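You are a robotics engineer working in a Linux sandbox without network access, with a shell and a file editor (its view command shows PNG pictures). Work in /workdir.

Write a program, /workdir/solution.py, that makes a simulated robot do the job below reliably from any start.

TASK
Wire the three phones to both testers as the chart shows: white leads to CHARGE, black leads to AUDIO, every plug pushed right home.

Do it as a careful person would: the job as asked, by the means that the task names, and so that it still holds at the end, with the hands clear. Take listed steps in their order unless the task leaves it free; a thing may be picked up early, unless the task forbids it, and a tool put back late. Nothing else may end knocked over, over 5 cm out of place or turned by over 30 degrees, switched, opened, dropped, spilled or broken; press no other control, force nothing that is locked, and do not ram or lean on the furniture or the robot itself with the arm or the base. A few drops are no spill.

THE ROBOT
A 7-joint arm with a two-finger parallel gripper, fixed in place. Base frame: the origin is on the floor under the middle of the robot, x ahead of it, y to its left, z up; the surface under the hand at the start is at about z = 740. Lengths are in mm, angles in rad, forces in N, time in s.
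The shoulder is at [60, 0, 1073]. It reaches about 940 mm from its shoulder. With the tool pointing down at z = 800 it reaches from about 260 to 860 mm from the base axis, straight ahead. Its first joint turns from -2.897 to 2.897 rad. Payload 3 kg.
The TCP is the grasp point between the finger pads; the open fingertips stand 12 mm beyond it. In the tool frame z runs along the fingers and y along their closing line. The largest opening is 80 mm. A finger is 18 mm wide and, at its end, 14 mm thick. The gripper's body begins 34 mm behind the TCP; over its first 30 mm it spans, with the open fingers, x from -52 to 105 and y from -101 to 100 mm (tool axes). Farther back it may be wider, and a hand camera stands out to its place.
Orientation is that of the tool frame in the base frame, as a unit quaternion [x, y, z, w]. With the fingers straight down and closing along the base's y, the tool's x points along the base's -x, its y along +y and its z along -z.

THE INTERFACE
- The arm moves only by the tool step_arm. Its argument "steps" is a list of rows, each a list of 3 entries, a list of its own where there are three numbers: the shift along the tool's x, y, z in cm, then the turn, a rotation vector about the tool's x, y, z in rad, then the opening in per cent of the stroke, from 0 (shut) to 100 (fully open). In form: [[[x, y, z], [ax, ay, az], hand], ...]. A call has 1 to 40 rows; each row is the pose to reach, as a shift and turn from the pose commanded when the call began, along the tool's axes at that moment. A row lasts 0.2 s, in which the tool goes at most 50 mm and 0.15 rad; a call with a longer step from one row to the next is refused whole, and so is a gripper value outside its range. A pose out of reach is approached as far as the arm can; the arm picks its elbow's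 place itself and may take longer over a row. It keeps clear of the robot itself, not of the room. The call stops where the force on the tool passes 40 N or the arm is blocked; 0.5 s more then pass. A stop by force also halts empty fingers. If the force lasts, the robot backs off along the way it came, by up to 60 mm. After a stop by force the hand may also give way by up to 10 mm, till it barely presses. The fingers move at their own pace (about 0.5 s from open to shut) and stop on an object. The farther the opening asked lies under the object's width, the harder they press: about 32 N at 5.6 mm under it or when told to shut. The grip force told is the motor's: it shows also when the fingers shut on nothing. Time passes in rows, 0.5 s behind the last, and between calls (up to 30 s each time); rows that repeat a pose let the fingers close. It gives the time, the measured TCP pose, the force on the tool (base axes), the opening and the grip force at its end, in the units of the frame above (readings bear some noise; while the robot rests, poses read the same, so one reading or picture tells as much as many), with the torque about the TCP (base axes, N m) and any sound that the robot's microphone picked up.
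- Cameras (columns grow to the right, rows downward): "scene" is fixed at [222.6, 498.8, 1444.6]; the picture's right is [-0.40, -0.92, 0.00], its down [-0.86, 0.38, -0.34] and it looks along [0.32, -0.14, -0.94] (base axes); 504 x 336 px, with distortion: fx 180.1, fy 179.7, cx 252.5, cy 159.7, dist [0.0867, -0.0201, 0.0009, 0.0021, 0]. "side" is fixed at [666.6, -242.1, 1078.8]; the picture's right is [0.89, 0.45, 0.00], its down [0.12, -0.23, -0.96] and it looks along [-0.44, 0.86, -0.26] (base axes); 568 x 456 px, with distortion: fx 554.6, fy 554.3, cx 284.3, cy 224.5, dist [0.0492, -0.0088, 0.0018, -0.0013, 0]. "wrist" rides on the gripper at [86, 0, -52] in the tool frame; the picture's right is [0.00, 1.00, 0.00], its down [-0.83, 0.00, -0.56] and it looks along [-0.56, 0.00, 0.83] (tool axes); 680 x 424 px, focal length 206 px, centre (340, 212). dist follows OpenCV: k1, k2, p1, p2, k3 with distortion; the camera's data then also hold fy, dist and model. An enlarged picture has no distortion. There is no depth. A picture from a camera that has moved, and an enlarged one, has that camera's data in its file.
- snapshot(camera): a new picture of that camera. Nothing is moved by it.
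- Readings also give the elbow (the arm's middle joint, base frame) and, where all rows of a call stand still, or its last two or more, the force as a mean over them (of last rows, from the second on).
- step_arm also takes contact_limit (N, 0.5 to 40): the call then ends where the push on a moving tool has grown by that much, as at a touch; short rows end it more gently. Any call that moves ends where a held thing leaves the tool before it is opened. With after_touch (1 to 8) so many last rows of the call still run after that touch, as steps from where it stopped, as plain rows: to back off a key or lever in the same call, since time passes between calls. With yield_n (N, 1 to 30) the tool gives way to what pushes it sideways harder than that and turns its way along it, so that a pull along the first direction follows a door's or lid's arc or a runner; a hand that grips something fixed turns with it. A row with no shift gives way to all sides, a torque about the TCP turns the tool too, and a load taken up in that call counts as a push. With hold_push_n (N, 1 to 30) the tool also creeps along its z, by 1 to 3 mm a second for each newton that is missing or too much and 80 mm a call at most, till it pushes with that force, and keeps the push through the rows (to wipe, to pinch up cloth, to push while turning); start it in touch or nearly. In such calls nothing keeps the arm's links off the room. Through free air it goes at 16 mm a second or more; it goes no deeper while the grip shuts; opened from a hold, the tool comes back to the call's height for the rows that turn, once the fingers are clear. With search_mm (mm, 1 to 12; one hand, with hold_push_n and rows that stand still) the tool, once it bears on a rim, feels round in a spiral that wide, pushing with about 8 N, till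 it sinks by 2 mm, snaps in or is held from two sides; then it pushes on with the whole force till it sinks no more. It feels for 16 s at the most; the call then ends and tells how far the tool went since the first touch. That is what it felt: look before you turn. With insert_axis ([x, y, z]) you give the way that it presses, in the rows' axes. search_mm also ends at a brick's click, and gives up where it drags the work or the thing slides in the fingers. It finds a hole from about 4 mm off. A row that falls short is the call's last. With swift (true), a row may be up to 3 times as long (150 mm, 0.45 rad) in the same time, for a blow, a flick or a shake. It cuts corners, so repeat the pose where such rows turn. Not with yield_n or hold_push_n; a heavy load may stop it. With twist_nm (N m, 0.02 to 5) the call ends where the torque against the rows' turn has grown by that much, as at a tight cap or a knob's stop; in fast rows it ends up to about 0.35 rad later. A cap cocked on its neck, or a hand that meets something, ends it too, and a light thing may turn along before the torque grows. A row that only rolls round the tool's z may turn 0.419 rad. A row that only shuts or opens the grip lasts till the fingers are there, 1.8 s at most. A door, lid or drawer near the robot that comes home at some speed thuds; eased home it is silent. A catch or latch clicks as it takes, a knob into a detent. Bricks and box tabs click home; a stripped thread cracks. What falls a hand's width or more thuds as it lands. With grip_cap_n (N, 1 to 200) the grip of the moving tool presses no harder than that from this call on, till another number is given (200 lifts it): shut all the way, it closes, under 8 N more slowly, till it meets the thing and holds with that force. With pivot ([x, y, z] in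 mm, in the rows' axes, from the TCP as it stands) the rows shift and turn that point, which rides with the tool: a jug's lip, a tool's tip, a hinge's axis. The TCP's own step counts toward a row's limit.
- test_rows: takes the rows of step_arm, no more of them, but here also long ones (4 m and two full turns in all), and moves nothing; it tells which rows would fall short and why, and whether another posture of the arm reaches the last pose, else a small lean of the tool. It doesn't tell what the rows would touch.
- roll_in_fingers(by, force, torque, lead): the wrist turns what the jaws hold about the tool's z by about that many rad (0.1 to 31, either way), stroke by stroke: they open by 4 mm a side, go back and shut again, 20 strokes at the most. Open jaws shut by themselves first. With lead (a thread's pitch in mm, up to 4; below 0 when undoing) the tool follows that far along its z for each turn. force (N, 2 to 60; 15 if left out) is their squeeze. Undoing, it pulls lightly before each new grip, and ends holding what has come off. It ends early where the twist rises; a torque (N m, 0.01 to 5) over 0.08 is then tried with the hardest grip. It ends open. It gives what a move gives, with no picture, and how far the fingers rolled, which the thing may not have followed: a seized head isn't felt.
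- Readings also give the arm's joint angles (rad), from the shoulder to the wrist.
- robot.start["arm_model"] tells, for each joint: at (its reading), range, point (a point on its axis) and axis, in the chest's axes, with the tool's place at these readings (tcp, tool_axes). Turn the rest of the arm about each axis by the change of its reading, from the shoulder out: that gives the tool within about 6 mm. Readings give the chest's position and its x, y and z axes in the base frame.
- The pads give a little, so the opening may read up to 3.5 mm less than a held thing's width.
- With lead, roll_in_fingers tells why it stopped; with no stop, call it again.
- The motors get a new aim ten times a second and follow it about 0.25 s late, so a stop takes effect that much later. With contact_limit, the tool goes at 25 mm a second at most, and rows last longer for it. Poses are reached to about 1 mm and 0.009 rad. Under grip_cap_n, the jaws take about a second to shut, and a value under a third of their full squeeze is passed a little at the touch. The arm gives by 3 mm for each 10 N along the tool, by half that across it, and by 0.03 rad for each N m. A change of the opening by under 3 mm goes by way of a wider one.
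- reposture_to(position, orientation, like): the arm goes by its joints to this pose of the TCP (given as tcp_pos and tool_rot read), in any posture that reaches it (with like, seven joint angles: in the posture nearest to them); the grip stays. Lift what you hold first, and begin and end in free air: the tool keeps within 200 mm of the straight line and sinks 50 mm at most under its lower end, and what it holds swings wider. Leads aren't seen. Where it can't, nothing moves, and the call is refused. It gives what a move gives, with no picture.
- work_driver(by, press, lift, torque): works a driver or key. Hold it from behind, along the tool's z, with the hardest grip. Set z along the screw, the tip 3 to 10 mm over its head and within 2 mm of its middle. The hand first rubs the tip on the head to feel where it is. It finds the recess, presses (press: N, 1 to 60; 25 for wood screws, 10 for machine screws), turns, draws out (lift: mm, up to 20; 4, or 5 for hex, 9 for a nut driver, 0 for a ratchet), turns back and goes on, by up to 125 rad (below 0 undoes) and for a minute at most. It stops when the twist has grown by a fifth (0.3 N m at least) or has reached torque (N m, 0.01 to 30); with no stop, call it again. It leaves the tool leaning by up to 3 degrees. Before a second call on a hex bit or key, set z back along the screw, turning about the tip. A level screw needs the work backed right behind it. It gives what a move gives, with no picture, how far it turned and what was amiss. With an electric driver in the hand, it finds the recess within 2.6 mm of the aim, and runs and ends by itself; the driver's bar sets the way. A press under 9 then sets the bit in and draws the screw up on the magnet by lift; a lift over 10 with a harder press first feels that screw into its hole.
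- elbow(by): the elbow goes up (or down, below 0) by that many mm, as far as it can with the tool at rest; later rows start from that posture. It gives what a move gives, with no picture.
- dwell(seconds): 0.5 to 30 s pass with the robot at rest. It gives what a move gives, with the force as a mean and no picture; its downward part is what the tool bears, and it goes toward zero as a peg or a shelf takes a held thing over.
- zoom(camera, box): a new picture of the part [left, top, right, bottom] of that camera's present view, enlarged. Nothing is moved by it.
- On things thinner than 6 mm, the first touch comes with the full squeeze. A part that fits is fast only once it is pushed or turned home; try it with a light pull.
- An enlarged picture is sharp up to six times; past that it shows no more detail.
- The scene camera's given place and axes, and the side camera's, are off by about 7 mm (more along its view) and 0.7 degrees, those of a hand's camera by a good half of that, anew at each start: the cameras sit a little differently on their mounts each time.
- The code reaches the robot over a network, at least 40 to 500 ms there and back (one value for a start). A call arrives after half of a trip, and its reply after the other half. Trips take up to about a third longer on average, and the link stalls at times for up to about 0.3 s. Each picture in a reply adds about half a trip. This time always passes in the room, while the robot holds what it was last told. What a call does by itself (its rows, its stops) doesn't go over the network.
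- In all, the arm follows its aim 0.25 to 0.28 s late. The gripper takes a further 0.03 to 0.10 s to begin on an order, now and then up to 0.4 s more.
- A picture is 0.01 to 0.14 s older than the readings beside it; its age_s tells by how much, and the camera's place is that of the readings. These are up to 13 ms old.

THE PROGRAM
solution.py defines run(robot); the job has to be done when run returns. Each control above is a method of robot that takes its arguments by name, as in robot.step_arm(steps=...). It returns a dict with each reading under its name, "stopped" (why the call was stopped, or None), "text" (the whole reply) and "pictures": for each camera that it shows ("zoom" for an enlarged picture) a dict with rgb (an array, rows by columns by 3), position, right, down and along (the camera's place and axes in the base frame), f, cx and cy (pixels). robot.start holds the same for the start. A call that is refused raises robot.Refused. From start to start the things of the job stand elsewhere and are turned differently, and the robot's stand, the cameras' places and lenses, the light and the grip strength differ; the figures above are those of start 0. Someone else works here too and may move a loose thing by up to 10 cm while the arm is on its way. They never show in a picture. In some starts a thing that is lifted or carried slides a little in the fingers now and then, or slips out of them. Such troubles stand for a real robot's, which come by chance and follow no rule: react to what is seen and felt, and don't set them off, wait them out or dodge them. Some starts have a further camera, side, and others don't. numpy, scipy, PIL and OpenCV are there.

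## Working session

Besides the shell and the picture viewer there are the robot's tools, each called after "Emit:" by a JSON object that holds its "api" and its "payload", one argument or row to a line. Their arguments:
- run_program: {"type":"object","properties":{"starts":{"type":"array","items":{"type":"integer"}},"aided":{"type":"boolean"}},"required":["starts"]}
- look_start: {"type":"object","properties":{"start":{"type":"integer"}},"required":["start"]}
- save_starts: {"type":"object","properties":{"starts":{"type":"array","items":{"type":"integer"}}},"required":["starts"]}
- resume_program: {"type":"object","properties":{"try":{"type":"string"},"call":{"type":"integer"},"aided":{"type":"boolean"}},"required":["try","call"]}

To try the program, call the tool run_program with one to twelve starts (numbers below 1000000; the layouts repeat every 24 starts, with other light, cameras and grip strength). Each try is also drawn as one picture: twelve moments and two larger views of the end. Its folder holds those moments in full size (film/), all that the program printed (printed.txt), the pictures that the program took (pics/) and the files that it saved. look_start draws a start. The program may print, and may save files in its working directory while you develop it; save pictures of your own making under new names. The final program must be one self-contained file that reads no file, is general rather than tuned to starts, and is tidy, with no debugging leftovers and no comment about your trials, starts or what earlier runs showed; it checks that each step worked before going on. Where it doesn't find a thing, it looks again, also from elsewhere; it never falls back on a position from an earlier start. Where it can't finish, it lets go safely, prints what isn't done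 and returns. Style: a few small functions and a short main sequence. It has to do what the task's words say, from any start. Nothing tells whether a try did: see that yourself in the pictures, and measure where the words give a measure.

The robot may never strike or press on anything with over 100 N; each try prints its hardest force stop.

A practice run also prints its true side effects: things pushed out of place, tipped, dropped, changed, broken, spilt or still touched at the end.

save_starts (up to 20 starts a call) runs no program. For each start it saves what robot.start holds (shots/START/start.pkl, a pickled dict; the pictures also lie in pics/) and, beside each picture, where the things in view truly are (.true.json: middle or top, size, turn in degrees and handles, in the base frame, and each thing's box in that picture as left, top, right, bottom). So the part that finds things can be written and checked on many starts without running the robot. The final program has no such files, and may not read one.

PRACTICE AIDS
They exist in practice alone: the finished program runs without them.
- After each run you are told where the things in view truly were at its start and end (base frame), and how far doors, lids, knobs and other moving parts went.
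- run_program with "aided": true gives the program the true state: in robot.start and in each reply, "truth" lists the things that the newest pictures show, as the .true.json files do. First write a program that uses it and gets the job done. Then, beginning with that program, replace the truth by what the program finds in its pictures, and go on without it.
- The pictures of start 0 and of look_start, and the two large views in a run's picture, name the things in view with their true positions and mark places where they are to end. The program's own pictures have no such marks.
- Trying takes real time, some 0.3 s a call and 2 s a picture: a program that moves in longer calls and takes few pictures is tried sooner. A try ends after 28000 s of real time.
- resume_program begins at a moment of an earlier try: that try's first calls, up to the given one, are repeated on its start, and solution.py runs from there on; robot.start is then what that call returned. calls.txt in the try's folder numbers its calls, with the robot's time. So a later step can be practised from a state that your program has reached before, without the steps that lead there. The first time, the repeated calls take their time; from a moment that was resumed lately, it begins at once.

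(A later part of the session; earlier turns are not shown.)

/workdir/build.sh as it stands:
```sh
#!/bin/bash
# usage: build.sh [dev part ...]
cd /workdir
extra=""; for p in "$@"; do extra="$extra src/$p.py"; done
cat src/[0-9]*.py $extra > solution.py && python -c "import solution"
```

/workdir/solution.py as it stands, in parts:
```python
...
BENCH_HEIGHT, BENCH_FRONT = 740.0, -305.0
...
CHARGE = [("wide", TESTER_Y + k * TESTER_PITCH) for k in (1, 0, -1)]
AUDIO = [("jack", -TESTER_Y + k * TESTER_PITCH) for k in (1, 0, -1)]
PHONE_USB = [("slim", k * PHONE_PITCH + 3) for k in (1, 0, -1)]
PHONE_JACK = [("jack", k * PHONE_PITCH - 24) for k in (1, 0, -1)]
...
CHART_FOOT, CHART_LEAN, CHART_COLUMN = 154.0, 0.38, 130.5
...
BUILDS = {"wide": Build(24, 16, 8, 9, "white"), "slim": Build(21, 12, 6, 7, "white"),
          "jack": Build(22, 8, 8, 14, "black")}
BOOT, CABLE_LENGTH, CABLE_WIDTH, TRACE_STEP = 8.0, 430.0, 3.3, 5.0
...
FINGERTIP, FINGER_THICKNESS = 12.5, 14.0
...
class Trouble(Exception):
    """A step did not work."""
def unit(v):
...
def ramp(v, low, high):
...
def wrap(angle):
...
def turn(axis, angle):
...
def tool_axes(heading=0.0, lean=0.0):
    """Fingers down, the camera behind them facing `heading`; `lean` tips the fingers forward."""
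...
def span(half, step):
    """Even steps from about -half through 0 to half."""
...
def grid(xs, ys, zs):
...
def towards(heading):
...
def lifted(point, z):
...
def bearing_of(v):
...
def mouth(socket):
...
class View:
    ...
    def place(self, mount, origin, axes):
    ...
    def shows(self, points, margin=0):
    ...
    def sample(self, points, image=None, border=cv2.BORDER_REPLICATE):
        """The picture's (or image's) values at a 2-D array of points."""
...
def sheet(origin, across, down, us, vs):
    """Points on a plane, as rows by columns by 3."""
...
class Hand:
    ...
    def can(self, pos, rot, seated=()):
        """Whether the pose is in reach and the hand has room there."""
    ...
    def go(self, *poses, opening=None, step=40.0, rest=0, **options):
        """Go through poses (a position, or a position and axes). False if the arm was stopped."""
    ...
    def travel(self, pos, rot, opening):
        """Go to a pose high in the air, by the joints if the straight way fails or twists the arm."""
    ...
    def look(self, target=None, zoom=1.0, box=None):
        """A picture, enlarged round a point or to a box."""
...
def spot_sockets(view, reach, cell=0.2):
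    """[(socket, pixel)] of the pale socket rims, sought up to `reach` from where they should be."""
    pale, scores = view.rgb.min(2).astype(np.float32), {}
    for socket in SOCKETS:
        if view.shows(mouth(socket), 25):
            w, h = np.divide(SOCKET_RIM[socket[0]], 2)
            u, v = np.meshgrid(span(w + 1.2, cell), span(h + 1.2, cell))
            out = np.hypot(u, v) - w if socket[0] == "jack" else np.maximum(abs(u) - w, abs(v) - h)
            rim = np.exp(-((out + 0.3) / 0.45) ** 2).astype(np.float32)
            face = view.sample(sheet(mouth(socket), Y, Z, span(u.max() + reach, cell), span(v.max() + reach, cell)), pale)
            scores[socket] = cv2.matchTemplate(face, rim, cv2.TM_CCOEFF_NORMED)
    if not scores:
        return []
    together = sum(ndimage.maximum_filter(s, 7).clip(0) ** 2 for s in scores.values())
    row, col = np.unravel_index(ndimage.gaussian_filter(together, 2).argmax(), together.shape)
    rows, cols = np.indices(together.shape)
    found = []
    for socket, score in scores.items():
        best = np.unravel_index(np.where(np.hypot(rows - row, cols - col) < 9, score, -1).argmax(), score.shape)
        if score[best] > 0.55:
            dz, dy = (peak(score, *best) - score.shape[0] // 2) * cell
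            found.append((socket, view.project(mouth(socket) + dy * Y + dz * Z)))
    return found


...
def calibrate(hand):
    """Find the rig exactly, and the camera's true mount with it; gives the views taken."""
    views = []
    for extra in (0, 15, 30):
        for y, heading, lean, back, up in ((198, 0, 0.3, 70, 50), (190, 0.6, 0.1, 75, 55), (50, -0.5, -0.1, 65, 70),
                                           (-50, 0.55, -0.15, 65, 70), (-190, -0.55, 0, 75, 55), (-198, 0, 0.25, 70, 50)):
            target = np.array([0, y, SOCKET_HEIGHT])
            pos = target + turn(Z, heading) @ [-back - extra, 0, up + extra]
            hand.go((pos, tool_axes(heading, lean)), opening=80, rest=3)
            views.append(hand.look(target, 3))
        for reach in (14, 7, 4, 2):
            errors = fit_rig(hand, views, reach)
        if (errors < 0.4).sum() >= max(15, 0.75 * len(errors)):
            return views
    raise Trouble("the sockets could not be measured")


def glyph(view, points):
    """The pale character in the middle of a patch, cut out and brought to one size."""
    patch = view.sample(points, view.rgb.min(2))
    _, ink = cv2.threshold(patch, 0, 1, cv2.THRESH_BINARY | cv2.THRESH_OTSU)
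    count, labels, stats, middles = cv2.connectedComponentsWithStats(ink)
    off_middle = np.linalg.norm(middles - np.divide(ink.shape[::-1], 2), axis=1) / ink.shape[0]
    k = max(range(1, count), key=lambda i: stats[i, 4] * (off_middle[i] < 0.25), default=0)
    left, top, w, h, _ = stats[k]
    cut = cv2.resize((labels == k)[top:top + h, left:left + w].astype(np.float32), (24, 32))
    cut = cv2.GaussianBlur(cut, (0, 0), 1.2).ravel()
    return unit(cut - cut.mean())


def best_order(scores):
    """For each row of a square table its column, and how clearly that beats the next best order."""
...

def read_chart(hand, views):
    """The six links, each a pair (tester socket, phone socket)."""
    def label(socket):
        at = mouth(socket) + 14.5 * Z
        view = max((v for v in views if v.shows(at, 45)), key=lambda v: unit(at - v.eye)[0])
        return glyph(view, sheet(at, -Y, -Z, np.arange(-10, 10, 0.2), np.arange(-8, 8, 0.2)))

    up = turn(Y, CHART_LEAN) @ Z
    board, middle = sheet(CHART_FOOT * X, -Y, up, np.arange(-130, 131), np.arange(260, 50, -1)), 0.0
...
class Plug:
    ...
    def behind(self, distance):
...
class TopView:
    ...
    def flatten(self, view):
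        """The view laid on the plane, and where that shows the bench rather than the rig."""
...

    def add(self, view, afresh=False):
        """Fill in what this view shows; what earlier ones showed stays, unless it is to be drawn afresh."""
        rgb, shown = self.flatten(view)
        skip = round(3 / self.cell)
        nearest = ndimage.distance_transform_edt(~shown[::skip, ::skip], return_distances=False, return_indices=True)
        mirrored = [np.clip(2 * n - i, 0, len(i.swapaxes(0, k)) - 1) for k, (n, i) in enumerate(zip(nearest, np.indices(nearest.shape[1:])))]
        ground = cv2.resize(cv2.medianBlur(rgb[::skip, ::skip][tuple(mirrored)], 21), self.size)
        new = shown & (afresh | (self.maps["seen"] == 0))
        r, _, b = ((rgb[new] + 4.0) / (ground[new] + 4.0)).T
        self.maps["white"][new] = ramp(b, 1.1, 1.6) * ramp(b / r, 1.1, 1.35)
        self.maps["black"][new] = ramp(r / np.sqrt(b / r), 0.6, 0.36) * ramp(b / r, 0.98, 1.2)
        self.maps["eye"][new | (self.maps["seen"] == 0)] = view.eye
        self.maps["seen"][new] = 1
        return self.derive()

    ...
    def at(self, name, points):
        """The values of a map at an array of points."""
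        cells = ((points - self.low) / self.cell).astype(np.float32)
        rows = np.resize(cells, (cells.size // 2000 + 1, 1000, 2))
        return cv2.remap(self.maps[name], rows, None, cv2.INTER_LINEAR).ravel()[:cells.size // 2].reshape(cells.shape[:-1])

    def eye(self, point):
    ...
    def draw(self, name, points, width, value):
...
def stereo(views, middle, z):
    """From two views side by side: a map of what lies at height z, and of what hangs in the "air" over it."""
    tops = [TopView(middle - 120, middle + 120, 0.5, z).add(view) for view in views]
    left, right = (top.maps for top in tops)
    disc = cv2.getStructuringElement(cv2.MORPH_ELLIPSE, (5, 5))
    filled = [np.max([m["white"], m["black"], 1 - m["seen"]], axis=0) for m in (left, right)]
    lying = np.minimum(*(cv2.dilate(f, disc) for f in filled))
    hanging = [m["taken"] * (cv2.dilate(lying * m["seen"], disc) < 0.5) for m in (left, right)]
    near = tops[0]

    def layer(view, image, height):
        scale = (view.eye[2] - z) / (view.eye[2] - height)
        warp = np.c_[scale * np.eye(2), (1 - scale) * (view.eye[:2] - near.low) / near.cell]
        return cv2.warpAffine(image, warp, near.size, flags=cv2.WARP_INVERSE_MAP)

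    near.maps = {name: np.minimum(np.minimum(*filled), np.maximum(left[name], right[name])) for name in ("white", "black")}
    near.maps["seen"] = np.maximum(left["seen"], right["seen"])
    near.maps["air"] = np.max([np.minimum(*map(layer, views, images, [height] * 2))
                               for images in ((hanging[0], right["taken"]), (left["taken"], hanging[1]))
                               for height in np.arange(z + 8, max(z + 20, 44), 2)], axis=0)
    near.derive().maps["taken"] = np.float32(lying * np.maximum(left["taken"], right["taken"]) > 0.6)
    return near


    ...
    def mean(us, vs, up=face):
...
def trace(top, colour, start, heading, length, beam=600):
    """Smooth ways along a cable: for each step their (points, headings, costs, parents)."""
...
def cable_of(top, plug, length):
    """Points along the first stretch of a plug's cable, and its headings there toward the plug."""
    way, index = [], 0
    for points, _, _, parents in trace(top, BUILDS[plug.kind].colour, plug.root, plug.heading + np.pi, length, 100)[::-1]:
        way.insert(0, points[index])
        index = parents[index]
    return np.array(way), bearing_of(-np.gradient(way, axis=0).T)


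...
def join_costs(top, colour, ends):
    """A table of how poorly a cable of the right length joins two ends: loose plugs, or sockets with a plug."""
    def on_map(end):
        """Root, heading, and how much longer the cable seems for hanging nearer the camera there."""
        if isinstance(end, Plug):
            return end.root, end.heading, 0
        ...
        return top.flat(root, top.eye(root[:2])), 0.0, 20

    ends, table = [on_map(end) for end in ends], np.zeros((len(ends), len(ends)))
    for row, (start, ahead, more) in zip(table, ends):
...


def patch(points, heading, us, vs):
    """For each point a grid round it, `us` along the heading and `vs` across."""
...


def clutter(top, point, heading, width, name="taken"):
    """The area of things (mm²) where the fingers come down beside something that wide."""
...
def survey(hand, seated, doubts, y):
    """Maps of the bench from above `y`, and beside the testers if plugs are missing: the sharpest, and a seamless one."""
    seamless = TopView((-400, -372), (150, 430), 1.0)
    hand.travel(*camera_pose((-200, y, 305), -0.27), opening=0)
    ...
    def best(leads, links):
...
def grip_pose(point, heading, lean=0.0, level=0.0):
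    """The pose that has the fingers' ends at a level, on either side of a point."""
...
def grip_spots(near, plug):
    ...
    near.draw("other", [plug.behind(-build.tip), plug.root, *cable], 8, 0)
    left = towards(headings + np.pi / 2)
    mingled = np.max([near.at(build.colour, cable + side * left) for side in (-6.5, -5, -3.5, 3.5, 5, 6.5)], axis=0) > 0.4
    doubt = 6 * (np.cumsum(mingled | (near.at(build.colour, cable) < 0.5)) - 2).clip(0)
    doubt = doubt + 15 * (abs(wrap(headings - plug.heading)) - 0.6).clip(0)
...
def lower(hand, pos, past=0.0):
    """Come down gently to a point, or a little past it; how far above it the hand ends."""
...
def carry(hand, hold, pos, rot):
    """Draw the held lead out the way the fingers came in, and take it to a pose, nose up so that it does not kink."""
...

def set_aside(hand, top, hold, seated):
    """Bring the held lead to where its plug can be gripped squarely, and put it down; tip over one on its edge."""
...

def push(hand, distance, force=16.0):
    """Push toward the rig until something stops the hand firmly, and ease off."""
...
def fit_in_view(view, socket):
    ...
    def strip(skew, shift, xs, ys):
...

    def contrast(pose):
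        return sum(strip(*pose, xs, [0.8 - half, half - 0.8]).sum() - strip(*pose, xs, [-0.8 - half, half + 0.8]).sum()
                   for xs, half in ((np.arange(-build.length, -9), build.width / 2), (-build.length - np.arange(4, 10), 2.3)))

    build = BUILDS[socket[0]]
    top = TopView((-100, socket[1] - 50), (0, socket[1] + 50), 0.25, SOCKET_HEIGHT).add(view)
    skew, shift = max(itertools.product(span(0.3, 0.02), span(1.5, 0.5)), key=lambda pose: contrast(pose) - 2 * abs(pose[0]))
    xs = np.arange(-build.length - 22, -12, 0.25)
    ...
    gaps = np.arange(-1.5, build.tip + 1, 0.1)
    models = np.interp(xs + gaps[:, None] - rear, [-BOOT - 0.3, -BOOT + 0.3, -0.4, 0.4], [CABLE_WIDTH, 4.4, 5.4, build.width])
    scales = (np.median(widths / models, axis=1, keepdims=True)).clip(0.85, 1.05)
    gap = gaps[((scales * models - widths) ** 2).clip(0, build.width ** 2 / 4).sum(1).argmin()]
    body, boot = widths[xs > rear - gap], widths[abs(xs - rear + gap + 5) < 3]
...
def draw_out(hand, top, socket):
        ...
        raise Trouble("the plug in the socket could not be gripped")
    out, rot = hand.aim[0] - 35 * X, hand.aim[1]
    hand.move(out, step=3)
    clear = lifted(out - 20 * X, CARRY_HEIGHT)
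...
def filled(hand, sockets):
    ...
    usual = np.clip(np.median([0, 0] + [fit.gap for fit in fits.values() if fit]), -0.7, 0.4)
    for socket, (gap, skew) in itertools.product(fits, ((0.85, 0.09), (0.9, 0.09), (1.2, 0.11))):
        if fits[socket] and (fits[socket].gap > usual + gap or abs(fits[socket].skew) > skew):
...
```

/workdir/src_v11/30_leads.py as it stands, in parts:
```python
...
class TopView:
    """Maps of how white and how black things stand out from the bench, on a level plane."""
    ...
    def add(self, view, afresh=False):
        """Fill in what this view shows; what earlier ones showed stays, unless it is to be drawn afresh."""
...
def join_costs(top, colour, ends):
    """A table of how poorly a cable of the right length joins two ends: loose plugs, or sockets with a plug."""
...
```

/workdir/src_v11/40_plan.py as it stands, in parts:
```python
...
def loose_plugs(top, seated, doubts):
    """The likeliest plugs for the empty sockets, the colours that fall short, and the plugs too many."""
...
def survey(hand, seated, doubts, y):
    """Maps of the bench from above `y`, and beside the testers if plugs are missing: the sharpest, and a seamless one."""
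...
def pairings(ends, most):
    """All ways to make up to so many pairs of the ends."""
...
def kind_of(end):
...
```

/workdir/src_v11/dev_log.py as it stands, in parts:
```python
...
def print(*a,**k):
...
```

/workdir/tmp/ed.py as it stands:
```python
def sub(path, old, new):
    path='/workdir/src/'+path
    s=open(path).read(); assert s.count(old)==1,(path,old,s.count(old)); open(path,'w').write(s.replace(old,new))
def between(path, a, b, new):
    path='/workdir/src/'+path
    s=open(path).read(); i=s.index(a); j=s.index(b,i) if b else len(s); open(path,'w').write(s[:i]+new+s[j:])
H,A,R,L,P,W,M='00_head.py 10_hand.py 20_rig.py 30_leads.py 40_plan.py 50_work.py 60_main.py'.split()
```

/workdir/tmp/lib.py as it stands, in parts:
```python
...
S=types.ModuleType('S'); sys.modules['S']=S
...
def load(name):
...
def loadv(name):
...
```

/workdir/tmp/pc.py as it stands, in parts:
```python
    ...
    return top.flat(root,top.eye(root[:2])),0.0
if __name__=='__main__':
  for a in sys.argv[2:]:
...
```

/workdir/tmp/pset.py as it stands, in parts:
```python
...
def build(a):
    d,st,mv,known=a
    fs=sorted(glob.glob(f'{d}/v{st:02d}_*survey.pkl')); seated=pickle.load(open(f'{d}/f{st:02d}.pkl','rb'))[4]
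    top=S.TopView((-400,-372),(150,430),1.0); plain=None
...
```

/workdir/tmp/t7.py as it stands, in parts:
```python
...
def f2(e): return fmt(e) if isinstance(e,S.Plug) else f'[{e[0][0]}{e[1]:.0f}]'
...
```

```bash
cd /workdir/tmp; cat > vf.py <<'E'
from pc import *
import itertools, copy
def one(a):
    d,st=a; fs=sorted(glob.glob(f'{d}/v{st:02d}_*survey.pkl')); seated=pickle.load(open(f'{d}/f{st:02d}.pkl','rb'))[4]
    plain=S.TopView((-400,-372),(150,430),1.0); V=[loadv(f) for f in fs]
    for v in V[:5]: plain.add(v)
    top=copy.deepcopy(plain)
    for v in V[5:]: plain.add(v); top.add(v,True)
    plugs,_,_=S.loose_plugs(top,seated,[]); out=[]
    for colour,kinds in(('white',{'wide','slim'}),('black',{'jack'})):
        done=[l for l in links if l[0][0] in kinds and seated.issuperset(l)]
        if not done: continue
        E=[p for p in plugs if p.kind in kinds]+[s for s in S.SOCKETS if s[0] in kinds and s in seated]
        out.append(dict(name=f"{d.split('/')[-1].replace('_start',' ')}:{st}{colour[0]}",J=S.join_costs(plain,colour,E),kinds=[S.kind_of(e) for e in E],ends=[f2(e) for e in E],
            doubt=[50*max(0.75-e.score,0) if isinstance(e,S.Plug) else 0 for e in E],done=[tuple(sorted((E.index(a),E.index(b)))) for a,b in done]))
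    return out
if __name__=='__main__':
    C=[]
    for d in sorted(glob.glob('/workdir/runs/02[789]_start*')):
        if not os.path.isdir(d): continue
        last=None
        for f in sorted(glob.glob(d+'/f[0-9][0-9].pkl')):
            st=int(f[-6:-4]); seated=pickle.load(open(f,'rb'))[4]
            if seated!=last and (len(seated)%2==0 or len(seated)==11) or '243' in d and st>7: C.append((d,st))
            last=seated
    print(len(C))
    with Pool(2) as p: R=sum(p.map(one,C),[])
    pickle.dump(R,open('/tmp/vf.pkl','wb'))
E
time python vf.py; cat > vf2.py <<'E'
from lib import *
R=pickle.load(open('/tmp/vf.pkl','rb')); out=[]
for r in R:
    n=len(r['kinds']); K=r['kinds']
    cost=lambda p:40*np.tanh(r['J'][p]/50)+r['doubt'][p[0]]+r['doubt'][p[1]]-50 if (K[p[0]]=='jack' or K[p[0]]!=K[p[1]]) else np.inf
    T=[(sum(map(cost,pr)),all(l in pr for l in r['done']),pr) for pr in S.pairings(list(range(n)),3)]
    k=min(t for t in T if t[1]); o=min(t for t in T if not t[1])
    out.append((o[0]-k[0],r['name'],[round(r['J'][l]) for l in r['done'] if l not in o[2]],[round(r['J'][l]) for l in o[2] if l not in k[2]]))
print(len(out),np.percentile([o[0] for o in out],[2,5,10,25,50]).round())
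for o in sorted(out)[:32]: print(round(o[0]),*o[1:],end=' | ')
print(); print([(round(o[0]),o[1][8:]) for o in out if ' 243' in o[1] and o[1][-1]=='b'])
E
python vf2.py
```

```text
261
392 [-18.  -4.   2.   5.   9.]
-26 028 243:10b [64] [20, 33] | -23 028 243:11b [63] [20, 35] | -23 028 243:8b [61] [20, 38] | -22 028 243:9b [63] [24, 38] | -19 027 214:19w [38, 26, 41] [13, 14, 53] | -19 028 243:16b [61, 58] [31, 29, 101] | -19 028 243:19b [61, 64] [32, 30, 92] | -18 028 243:12b [64] [23, 39] | -18 028 243:13b [61] [28, 40] | -16 028 243:17b [58] [31, 35] | -15 028 243:20b [58] [34, 36] | -13 027 214:18w [38, 17, 39] [12, 16, 48] | -12 028 243:22b [45, 54] [24, 40, 85] | -11 028 243:23b [29, 55] [19, 42, 73] | -11 028 243:14b [63] [31, 47] | -8 029 276:14w [16, 30] [74, 18, 10] | -7 028 243:24b [31, 55] [30, 41, 76] | -5 028 258:12b [48, 21] [36, 21] | -5 028 258:11b [53, 21] [38, 21] | -4 028 243:21b [57] [44] | -4 029 271:16w [9, 49] [16, 29] | -4 028 243:15b [57] [45] | -4 028 243:18b [58] [47] | -3 028 263:13w [27, 8, 40] [13, 9, 58] | -1 028 263:18w [27, 38] [13, 63] | -1 029 276:14b [21, 40] [29, 29] | -1 029 280:13b [14] [14, 12] | -1 027 204:12b [21] [37, 24] | 0 027 204:13b [22] [41, 24] | 0 028 246:15b [16] [21, 19] | 0 027 208:7b [15, 13] [15, 14] | 0 027 223:16b [17] [29, 23] | 
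[(17, '5b'), (-23, '8b'), (-22, '9b'), (-26, '10b'), (-23, '11b'), (-18, '12b'), (-18, '13b'), (-11, '14b'), (-4, '15b'), (-19, '16b'), (-16, '17b'), (-4, '18b'), (-19, '19b'), (-15, '20b'), (-4, '21b'), (-12, '22b'), (-11, '23b'), (-7, '24b')]
real	3m19.972s
user	6m30.632s
sys	0m0.667s
```

```bash
cd /workdir/tmp; python - <<'E'
from ed import *
sub(R,'''            face = view.sample(sheet(mouth(socket), Y, Z, span(u.max() + reach, cell), span(v.max() + reach, cell)), pale)
            scores[socket] = cv2.matchTemplate(face, rim, cv2.TM_CCOEFF_NORMED)
''','''            face = sheet(mouth(socket), Y, Z, span(u.max() + reach, cell), span(v.max() + reach, cell))
            scores[socket] = cv2.matchTemplate(view.sample(face, pale), rim, cv2.TM_CCOEFF_NORMED)
''')
sub(R,'''    views = []
    for extra in (0, 15, 30):
        for y, heading, lean, back, up in ((198, 0, 0.3, 70, 50), (190, 0.6, 0.1, 75, 55), (50, -0.5, -0.1, 65, 70),
                                           (-50, 0.55, -0.15, 65, 70), (-190, -0.55, 0, 75, 55), (-198, 0, 0.25, 70, 50)):
''','''    stands = ((198, 0, 0.3, 70, 50), (190, 0.6, 0.1, 75, 55), (50, -0.5, -0.1, 65, 70),
              (-50, 0.55, -0.15, 65, 70), (-190, -0.55, 0, 75, 55), (-198, 0, 0.25, 70, 50))
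    views = []
    for extra in (0, 15, 30):
        for y, heading, lean, back, up in stands:
''')
between(R,"def read_chart",None,'''def label(views, socket):
    """The character above a tester's socket, from the view that faces it best."""
    at = mouth(socket) + 14.5 * Z
    view = max(views, key=lambda v: (v.shows(at, 45), unit(at - v.eye)[0]))
    return glyph(view, sheet(at, -Y, -Z, np.arange(-10, 10, 0.2), np.arange(-8, 8, 0.2)))


def read_chart(hand, views):
    """The six links, each a pair (tester socket, phone socket)."""
    up = turn(Y, CHART_LEAN) @ Z
    board, middle = sheet(CHART_FOOT * X, -Y, up, np.arange(-130, 131), np.arange(260, 50, -1)), 0.0
    cases = [sheet([0, y, 38], Y, Z, [-32, -18, -12, 12, 22], [-2, 0, 2]) for _, y in PHONE_USB]
    for back, height in ((160, 230), (190, 210), (130, 260), (160, 230)):
        hand.travel(np.array([-back, middle, height]), tool_axes(0, 0.25), 80)
        view = hand.look(np.array([130, middle, 95]), 2.4)
        r, g, b = cv2.split(view.rgb.astype(np.float32))
        tints = [(r - g).clip(0), (b - r).clip(0), (g - b).clip(0)]  # red, blue, yellow
        cells = [cv2.blur(view.sample(board, tint), (96, 36), borderType=cv2.BORDER_CONSTANT) for tint in tints]
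        rows = [board[np.unravel_index(cell.argmax(), cell.shape)] for cell in cells]
        middle = np.median(rows, axis=0)[1]
        phones, sure = best_order([[view.sample(case, tint).mean() / 50 for case in cases] for tint in tints])
        links = []
        for side, tester, phone in ((1, CHARGE, PHONE_USB), (-1, AUDIO, PHONE_JACK)):
            printed = [glyph(view, sheet(row + side * CHART_COLUMN * Y, -Y, -up, np.arange(-20, 20, 0.4),
                                         np.arange(-17, 17, 0.4))) for row in rows]
            order, margin = best_order(np.array(printed) @ np.array([label(views, s) for s in tester]).T)
            links += [(tester[i], phone[j]) for i, j in zip(order, phones)]
            sure = min(sure, margin)
        if sure > 0.2 and np.diff(sorted(row[2] for row in rows)).min() > 25:
            return links
    raise Trouble("the chart could not be read")


''')
sub(R,'''    patch = view.sample(points, view.rgb.min(2))
    _, ink = cv2.threshold(patch, 0, 1, cv2.THRESH_BINARY | cv2.THRESH_OTSU)
''','''    _, ink = cv2.threshold(view.sample(points, view.rgb.min(2)), 0, 1, cv2.THRESH_BINARY | cv2.THRESH_OTSU)
''')
sub(L,'''    def add(self, view, afresh=False):
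        """Fill in what this view shows; what earlier ones showed stays, unless it is to be drawn afresh."""
        rgb, shown = self.flatten(view)
        skip = round(3 / self.cell)
        nearest = ndimage.distance_transform_edt(~shown[::skip, ::skip], return_distances=False, return_indices=True)
        mirrored = [np.clip(2 * n - i, 0, len(i.swapaxes(0, k)) - 1) for k, (n, i) in enumerate(zip(nearest, np.indices(nearest.shape[1:])))]
        ground = cv2.resize(cv2.medianBlur(rgb[::skip, ::skip][tuple(mirrored)], 21), self.size)
        new = shown & (afresh | (self.maps["seen"] == 0))
        r, _, b = ((rgb[new] + 4.0) / (ground[new] + 4.0)).T
''','''    def ground(self, rgb, shown):
        """The bare bench's colour; beyond what is shown, the picture is mirrored."""
        skip = round(3 / self.cell)
        rgb, hidden = rgb[::skip, ::skip], ~shown[::skip, ::skip]
        nearest = ndimage.distance_transform_edt(hidden, return_distances=False, return_indices=True)
        rows, cols = 2 * nearest - np.indices(hidden.shape)
        mirrored = rgb[rows.clip(0, hidden.shape[0] - 1), cols.clip(0, hidden.shape[1] - 1)]
        return cv2.resize(cv2.medianBlur(mirrored, 21), self.size)

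    def add(self, view, afresh=False):
        """Fill in what this view shows; what earlier ones showed stays, unless it is to be drawn afresh."""
        rgb, shown = self.flatten(view)
        new = shown & (afresh | (self.maps["seen"] == 0))
        r, _, b = ((rgb[new] + 4.0) / (self.ground(rgb, shown)[new] + 4.0)).T
''')
sub(L,'''        return cv2.remap(self.maps[name], rows, None, cv2.INTER_LINEAR).ravel()[:cells.size // 2].reshape(cells.shape[:-1])
''','''        values = cv2.remap(self.maps[name], rows, None, cv2.INTER_LINEAR)
        return values.ravel()[:cells.size // 2].reshape(cells.shape[:-1])
''')
sub(L,'''    filled = [np.max([m["white"], m["black"], 1 - m["seen"]], axis=0) for m in (left, right)]
    lying = np.minimum(*(cv2.dilate(f, disc) for f in filled))
''','''    full = [np.max([m["white"], m["black"], 1 - m["seen"]], axis=0) for m in (left, right)]
    lying = np.minimum(*(cv2.dilate(f, disc) for f in full))
''')
sub(L,'''    near.maps = {name: np.minimum(np.minimum(*filled), np.maximum(left[name], right[name])) for name in ("white", "black")}
''','''    near.maps = {colour: np.minimum(np.minimum(*full), np.maximum(left[colour], right[colour]))
                 for colour in ("white", "black")}
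''')
sub(L,'''    way, index = [], 0
    for points, _, _, parents in trace(top, BUILDS[plug.kind].colour, plug.root, plug.heading + np.pi, length, 100)[::-1]:
''','''    steps = trace(top, BUILDS[plug.kind].colour, plug.root, plug.heading + np.pi, length, 100)
    way, index = [], 0
    for points, _, _, parents in reversed(steps):
''')
between(L,"    ends, table = [on_map(end) for end in ends]","def patch",'''    def arrival(steps, root, heading, length):
        return min((costs + (np.linalg.norm(points - root, axis=1) - 3).clip(0) / 2
                    + 5 * abs(wrap(headings - heading))).min() + ((n * TRACE_STEP - length) / 13) ** 2
                   for n, (points, headings, costs, _) in enumerate(steps) if n * TRACE_STEP >= CABLE_LENGTH - 90)

    ends, table = [on_map(end) for end in ends], np.zeros((len(ends), len(ends)))
    for row, (start, ahead, more) in zip(table, ends):
        steps = trace(top, colour, start, ahead + np.pi, CABLE_LENGTH + 80)
        row[:] = [arrival(steps, root, heading, CABLE_LENGTH + more + extra) for root, heading, extra in ends]
    return np.minimum(table, table.T) + 0.3 * abs(table - table.T).clip(0, 40)


''')
sub(P,'''    """Maps of the bench from above `y`, and beside the testers if plugs are missing: the sharpest, and a seamless one."""
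''','''    """Look over the bench from above `y`, and beside the testers too if plugs are missing.

    Gives the sharpest map, a map on which hanging cables run unbroken, the loose plugs, and those too many.
    """
''')
sub(W,'''    left = towards(headings + np.pi / 2)
    mingled = np.max([near.at(build.colour, cable + side * left) for side in (-6.5, -5, -3.5, 3.5, 5, 6.5)], axis=0) > 0.4
''','''    beside = np.array([cable + side * towards(headings + np.pi / 2) for side in (-6.5, -5, -3.5, 3.5, 5, 6.5)])
    mingled = near.at(build.colour, beside).max(0) > 0.4
''')
between(W,"def set_aside","def push(",'''def free_place(hand, top, plug, seated):
    """The hand's pose that lays the held lead's plug where it can be gripped squarely."""
    pos, rot = hand.aim
    width, pivot = BUILDS[plug.kind].width, plug.behind(190)
    floor, places = FINGERTIP + 5 + 7 * np.hypot(*rot[:2, 2]), []
    trailing = ramp(np.linalg.norm(pos[:2] - plug.grip), 20, 60)
    top.draw("taken", [plug.front, plug.root], width + 3, 0)
    for grip in grid(np.arange(-255, -59, 15), plug.grip[1] + span(150, 15), [0])[:, :2]:
        shift, ahead = np.linalg.norm(grip - plug.grip), bearing_of(grip - pivot)
        spin = turn(Z, np.clip(wrap(ahead - plug.heading), *np.array([-2.2, 2.2]) - bearing_of(-rot[:, 0])))
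        end = lifted(grip + (spin @ (pos - lifted(plug.grip, 0)))[:2], floor)
        if shift > 25 and abs(grip[1]) < 320 and end[0] > BENCH_FRONT and hand.can(end, spin @ rot, seated):
            square = hand.can(*grip_pose(grip + [12, 0], ahead, 0.1), seated)
            swept = patch(np.linspace(plug.grip, grip, int(shift)), plug.heading, span(12, 1), [0])
            crowd = (clutter(top, grip, ahead, width + 10) + clutter(top, grip, ahead, width - 20)
                     + clutter(top, end[:2], ahead, 0) / 2 + trailing * top.at("taken", swept).sum())
            places.append((shift + abs(np.linalg.norm(grip - pivot) - 176) + 25 * abs(ahead) + 300 * (not square)
                           + min(crowd, 200), end, spin @ rot))
    if not places:
        raise Trouble("there is no room for the plug")
    return min(places, key=lambda place: place[0])[1:]


def set_aside(hand, top, hold, seated):
    """Bring the held lead to a free place and put it down; a flat plug that is held on its edge is tipped over."""
    end, rot = free_place(hand, top, hold.plug, seated)
    on_edge = BUILDS[hold.plug.kind].colour == "white" and 4.6 < hand.gap < 9
    rolled = [(lifted(end, 66), rot @ turn(X, roll)) for roll in np.random.permutation([-0.85, 0.85])]
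    tipped = next((pose for pose in rolled if on_edge and hand.can(*pose, seated)), None)
    if tipped:
        carry(hand, hold, tipped[0], rot)
        hand.go(tipped, rest=2, contact_limit=8)
    else:
        carry(hand, hold, end + 8 * Z, rot)
        lower(hand, end)


''')
sub(W,'''    def contrast(pose):
        return sum(strip(*pose, xs, [0.8 - half, half - 0.8]).sum() - strip(*pose, xs, [-0.8 - half, half + 0.8]).sum()
                   for xs, half in ((np.arange(-build.length, -9), build.width / 2), (-build.length - np.arange(4, 10), 2.3)))
''','''    def contrast(pose):
        parts = (np.arange(-build.length, -9), build.width / 2), (-build.length - np.arange(4, 10), 2.3)
        return sum(strip(*pose, xs, [0.8 - half, half - 0.8]).sum() - strip(*pose, xs, [-0.8 - half, half + 0.8]).sum()
                   for xs, half in parts) - 2 * abs(pose[0])
''')
sub(W,"key=lambda pose: contrast(pose) - 2 * abs(pose[0]))","key=contrast)")
sub(W,'''    models = np.interp(xs + gaps[:, None] - rear, [-BOOT - 0.3, -BOOT + 0.3, -0.4, 0.4], [CABLE_WIDTH, 4.4, 5.4, build.width])
''','''    models = np.interp(xs + gaps[:, None] - rear, [-BOOT - 0.3, -BOOT + 0.3, -0.4, 0.4],
                       [CABLE_WIDTH, 4.4, 5.4, build.width])
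''')
sub(W,"    out, rot = hand.aim[0] - 35 * X, hand.aim[1]\n","    out = hand.aim[0] - 35 * X\n")
sub(W,"((0.85, 0.09), (0.9, 0.09), (1.2, 0.11))","((0.65, 0.07), (0.85, 0.09), (1.1, 0.11))")
E
cd ..; ./build.sh; awk 'length>120{print FNR": "length": "$0}' solution.py; python tmp/smoke.py 1 3; python tmp/smoke.py 6 2; cd tmp; cat ch.py | head -20
```

```text
these sockets are still empty: [('wide', 230.0), ('wide', 198.0), ('wide', 166.0), ('slim', 89.0), ('slim', 3.0), ('slim', -83.0), ('jack', 62.0), ('jack', -24.0), ('jack', -110.0), ('jack', -166.0), ('jack', -198.0), ('jack', -230.0)]
Trying again: the fingers shut to 2.5 mm
Trying again: the fingers shut to 2.5 mm
these sockets are still empty: [('wide', 198.0), ('slim', -83.0), ('jack', -24.0), ('jack', -110.0), ('jack', -166.0), ('jack', -198.0), ('jack', -230.0)]
import sys; sys.path.insert(0,'/workdir/tmp')
from lib import *
import types
ns={}
exec(''.join(open(f).read() for f in sorted(glob.glob('/workdir/src/[0-9]*.py'))),ns)
P=types.SimpleNamespace(**ns)
bo=ns['best_order']; G=ns['glyph']
for pat in sys.argv[1:]:
  for d in sorted(glob.glob('/workdir/runs/'+pat)):
    fs=sorted(glob.glob(d+'/v00_*_x.pkl'))
    vs=[loadv(f) for f in fs]
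    cal=[v for v in vs if 590<v.f<650]; ch=[v for v in vs if 470<v.f<520]
    if not ch: continue
    l=[l for l in open(d+'/log.txt') if l.startswith('** frame')][0]
    import re
    g=[np.array(x.split(),float) for x in re.findall(r'\[(.*?)\]',l)]
    mount=np.r_[g[1],np.radians(g[2])]; c=ch[0]
    told=np.array([c.picture[k] for k in ("right","down","along")]).T
    axes=told@P.Rotation.from_rotvec(mount[3:]).as_matrix()@c.axes.T
    for v in cal: v.place(mount,g[0],axes)
```

```bash
cd /workdir/tmp; python ch.py '029*' | cut -c1-150 | tail -4; cd ..; ./build.sh dev_common dev_log; python tmp/smoke.py 1 2 | cut -c1-60; rm -rf src_v12; cp -r src src_v12
```

```text
029_start283 OK [3.79, 0.88, 1.0] layout 19 [222.  -1. 170.]
029_start284 OK [3.47, 0.86, 0.94] layout 20 [222.  15. 170.]
029_start285 OK [3.39, 0.88, 0.98] layout 21 [222.  -2. 171.]
029_start286 OK [3.65, 0.9, 0.92] layout 22 [222.  -1. 169.]
these sockets are still empty: [('wide', 230.0), ('wide', 19
```

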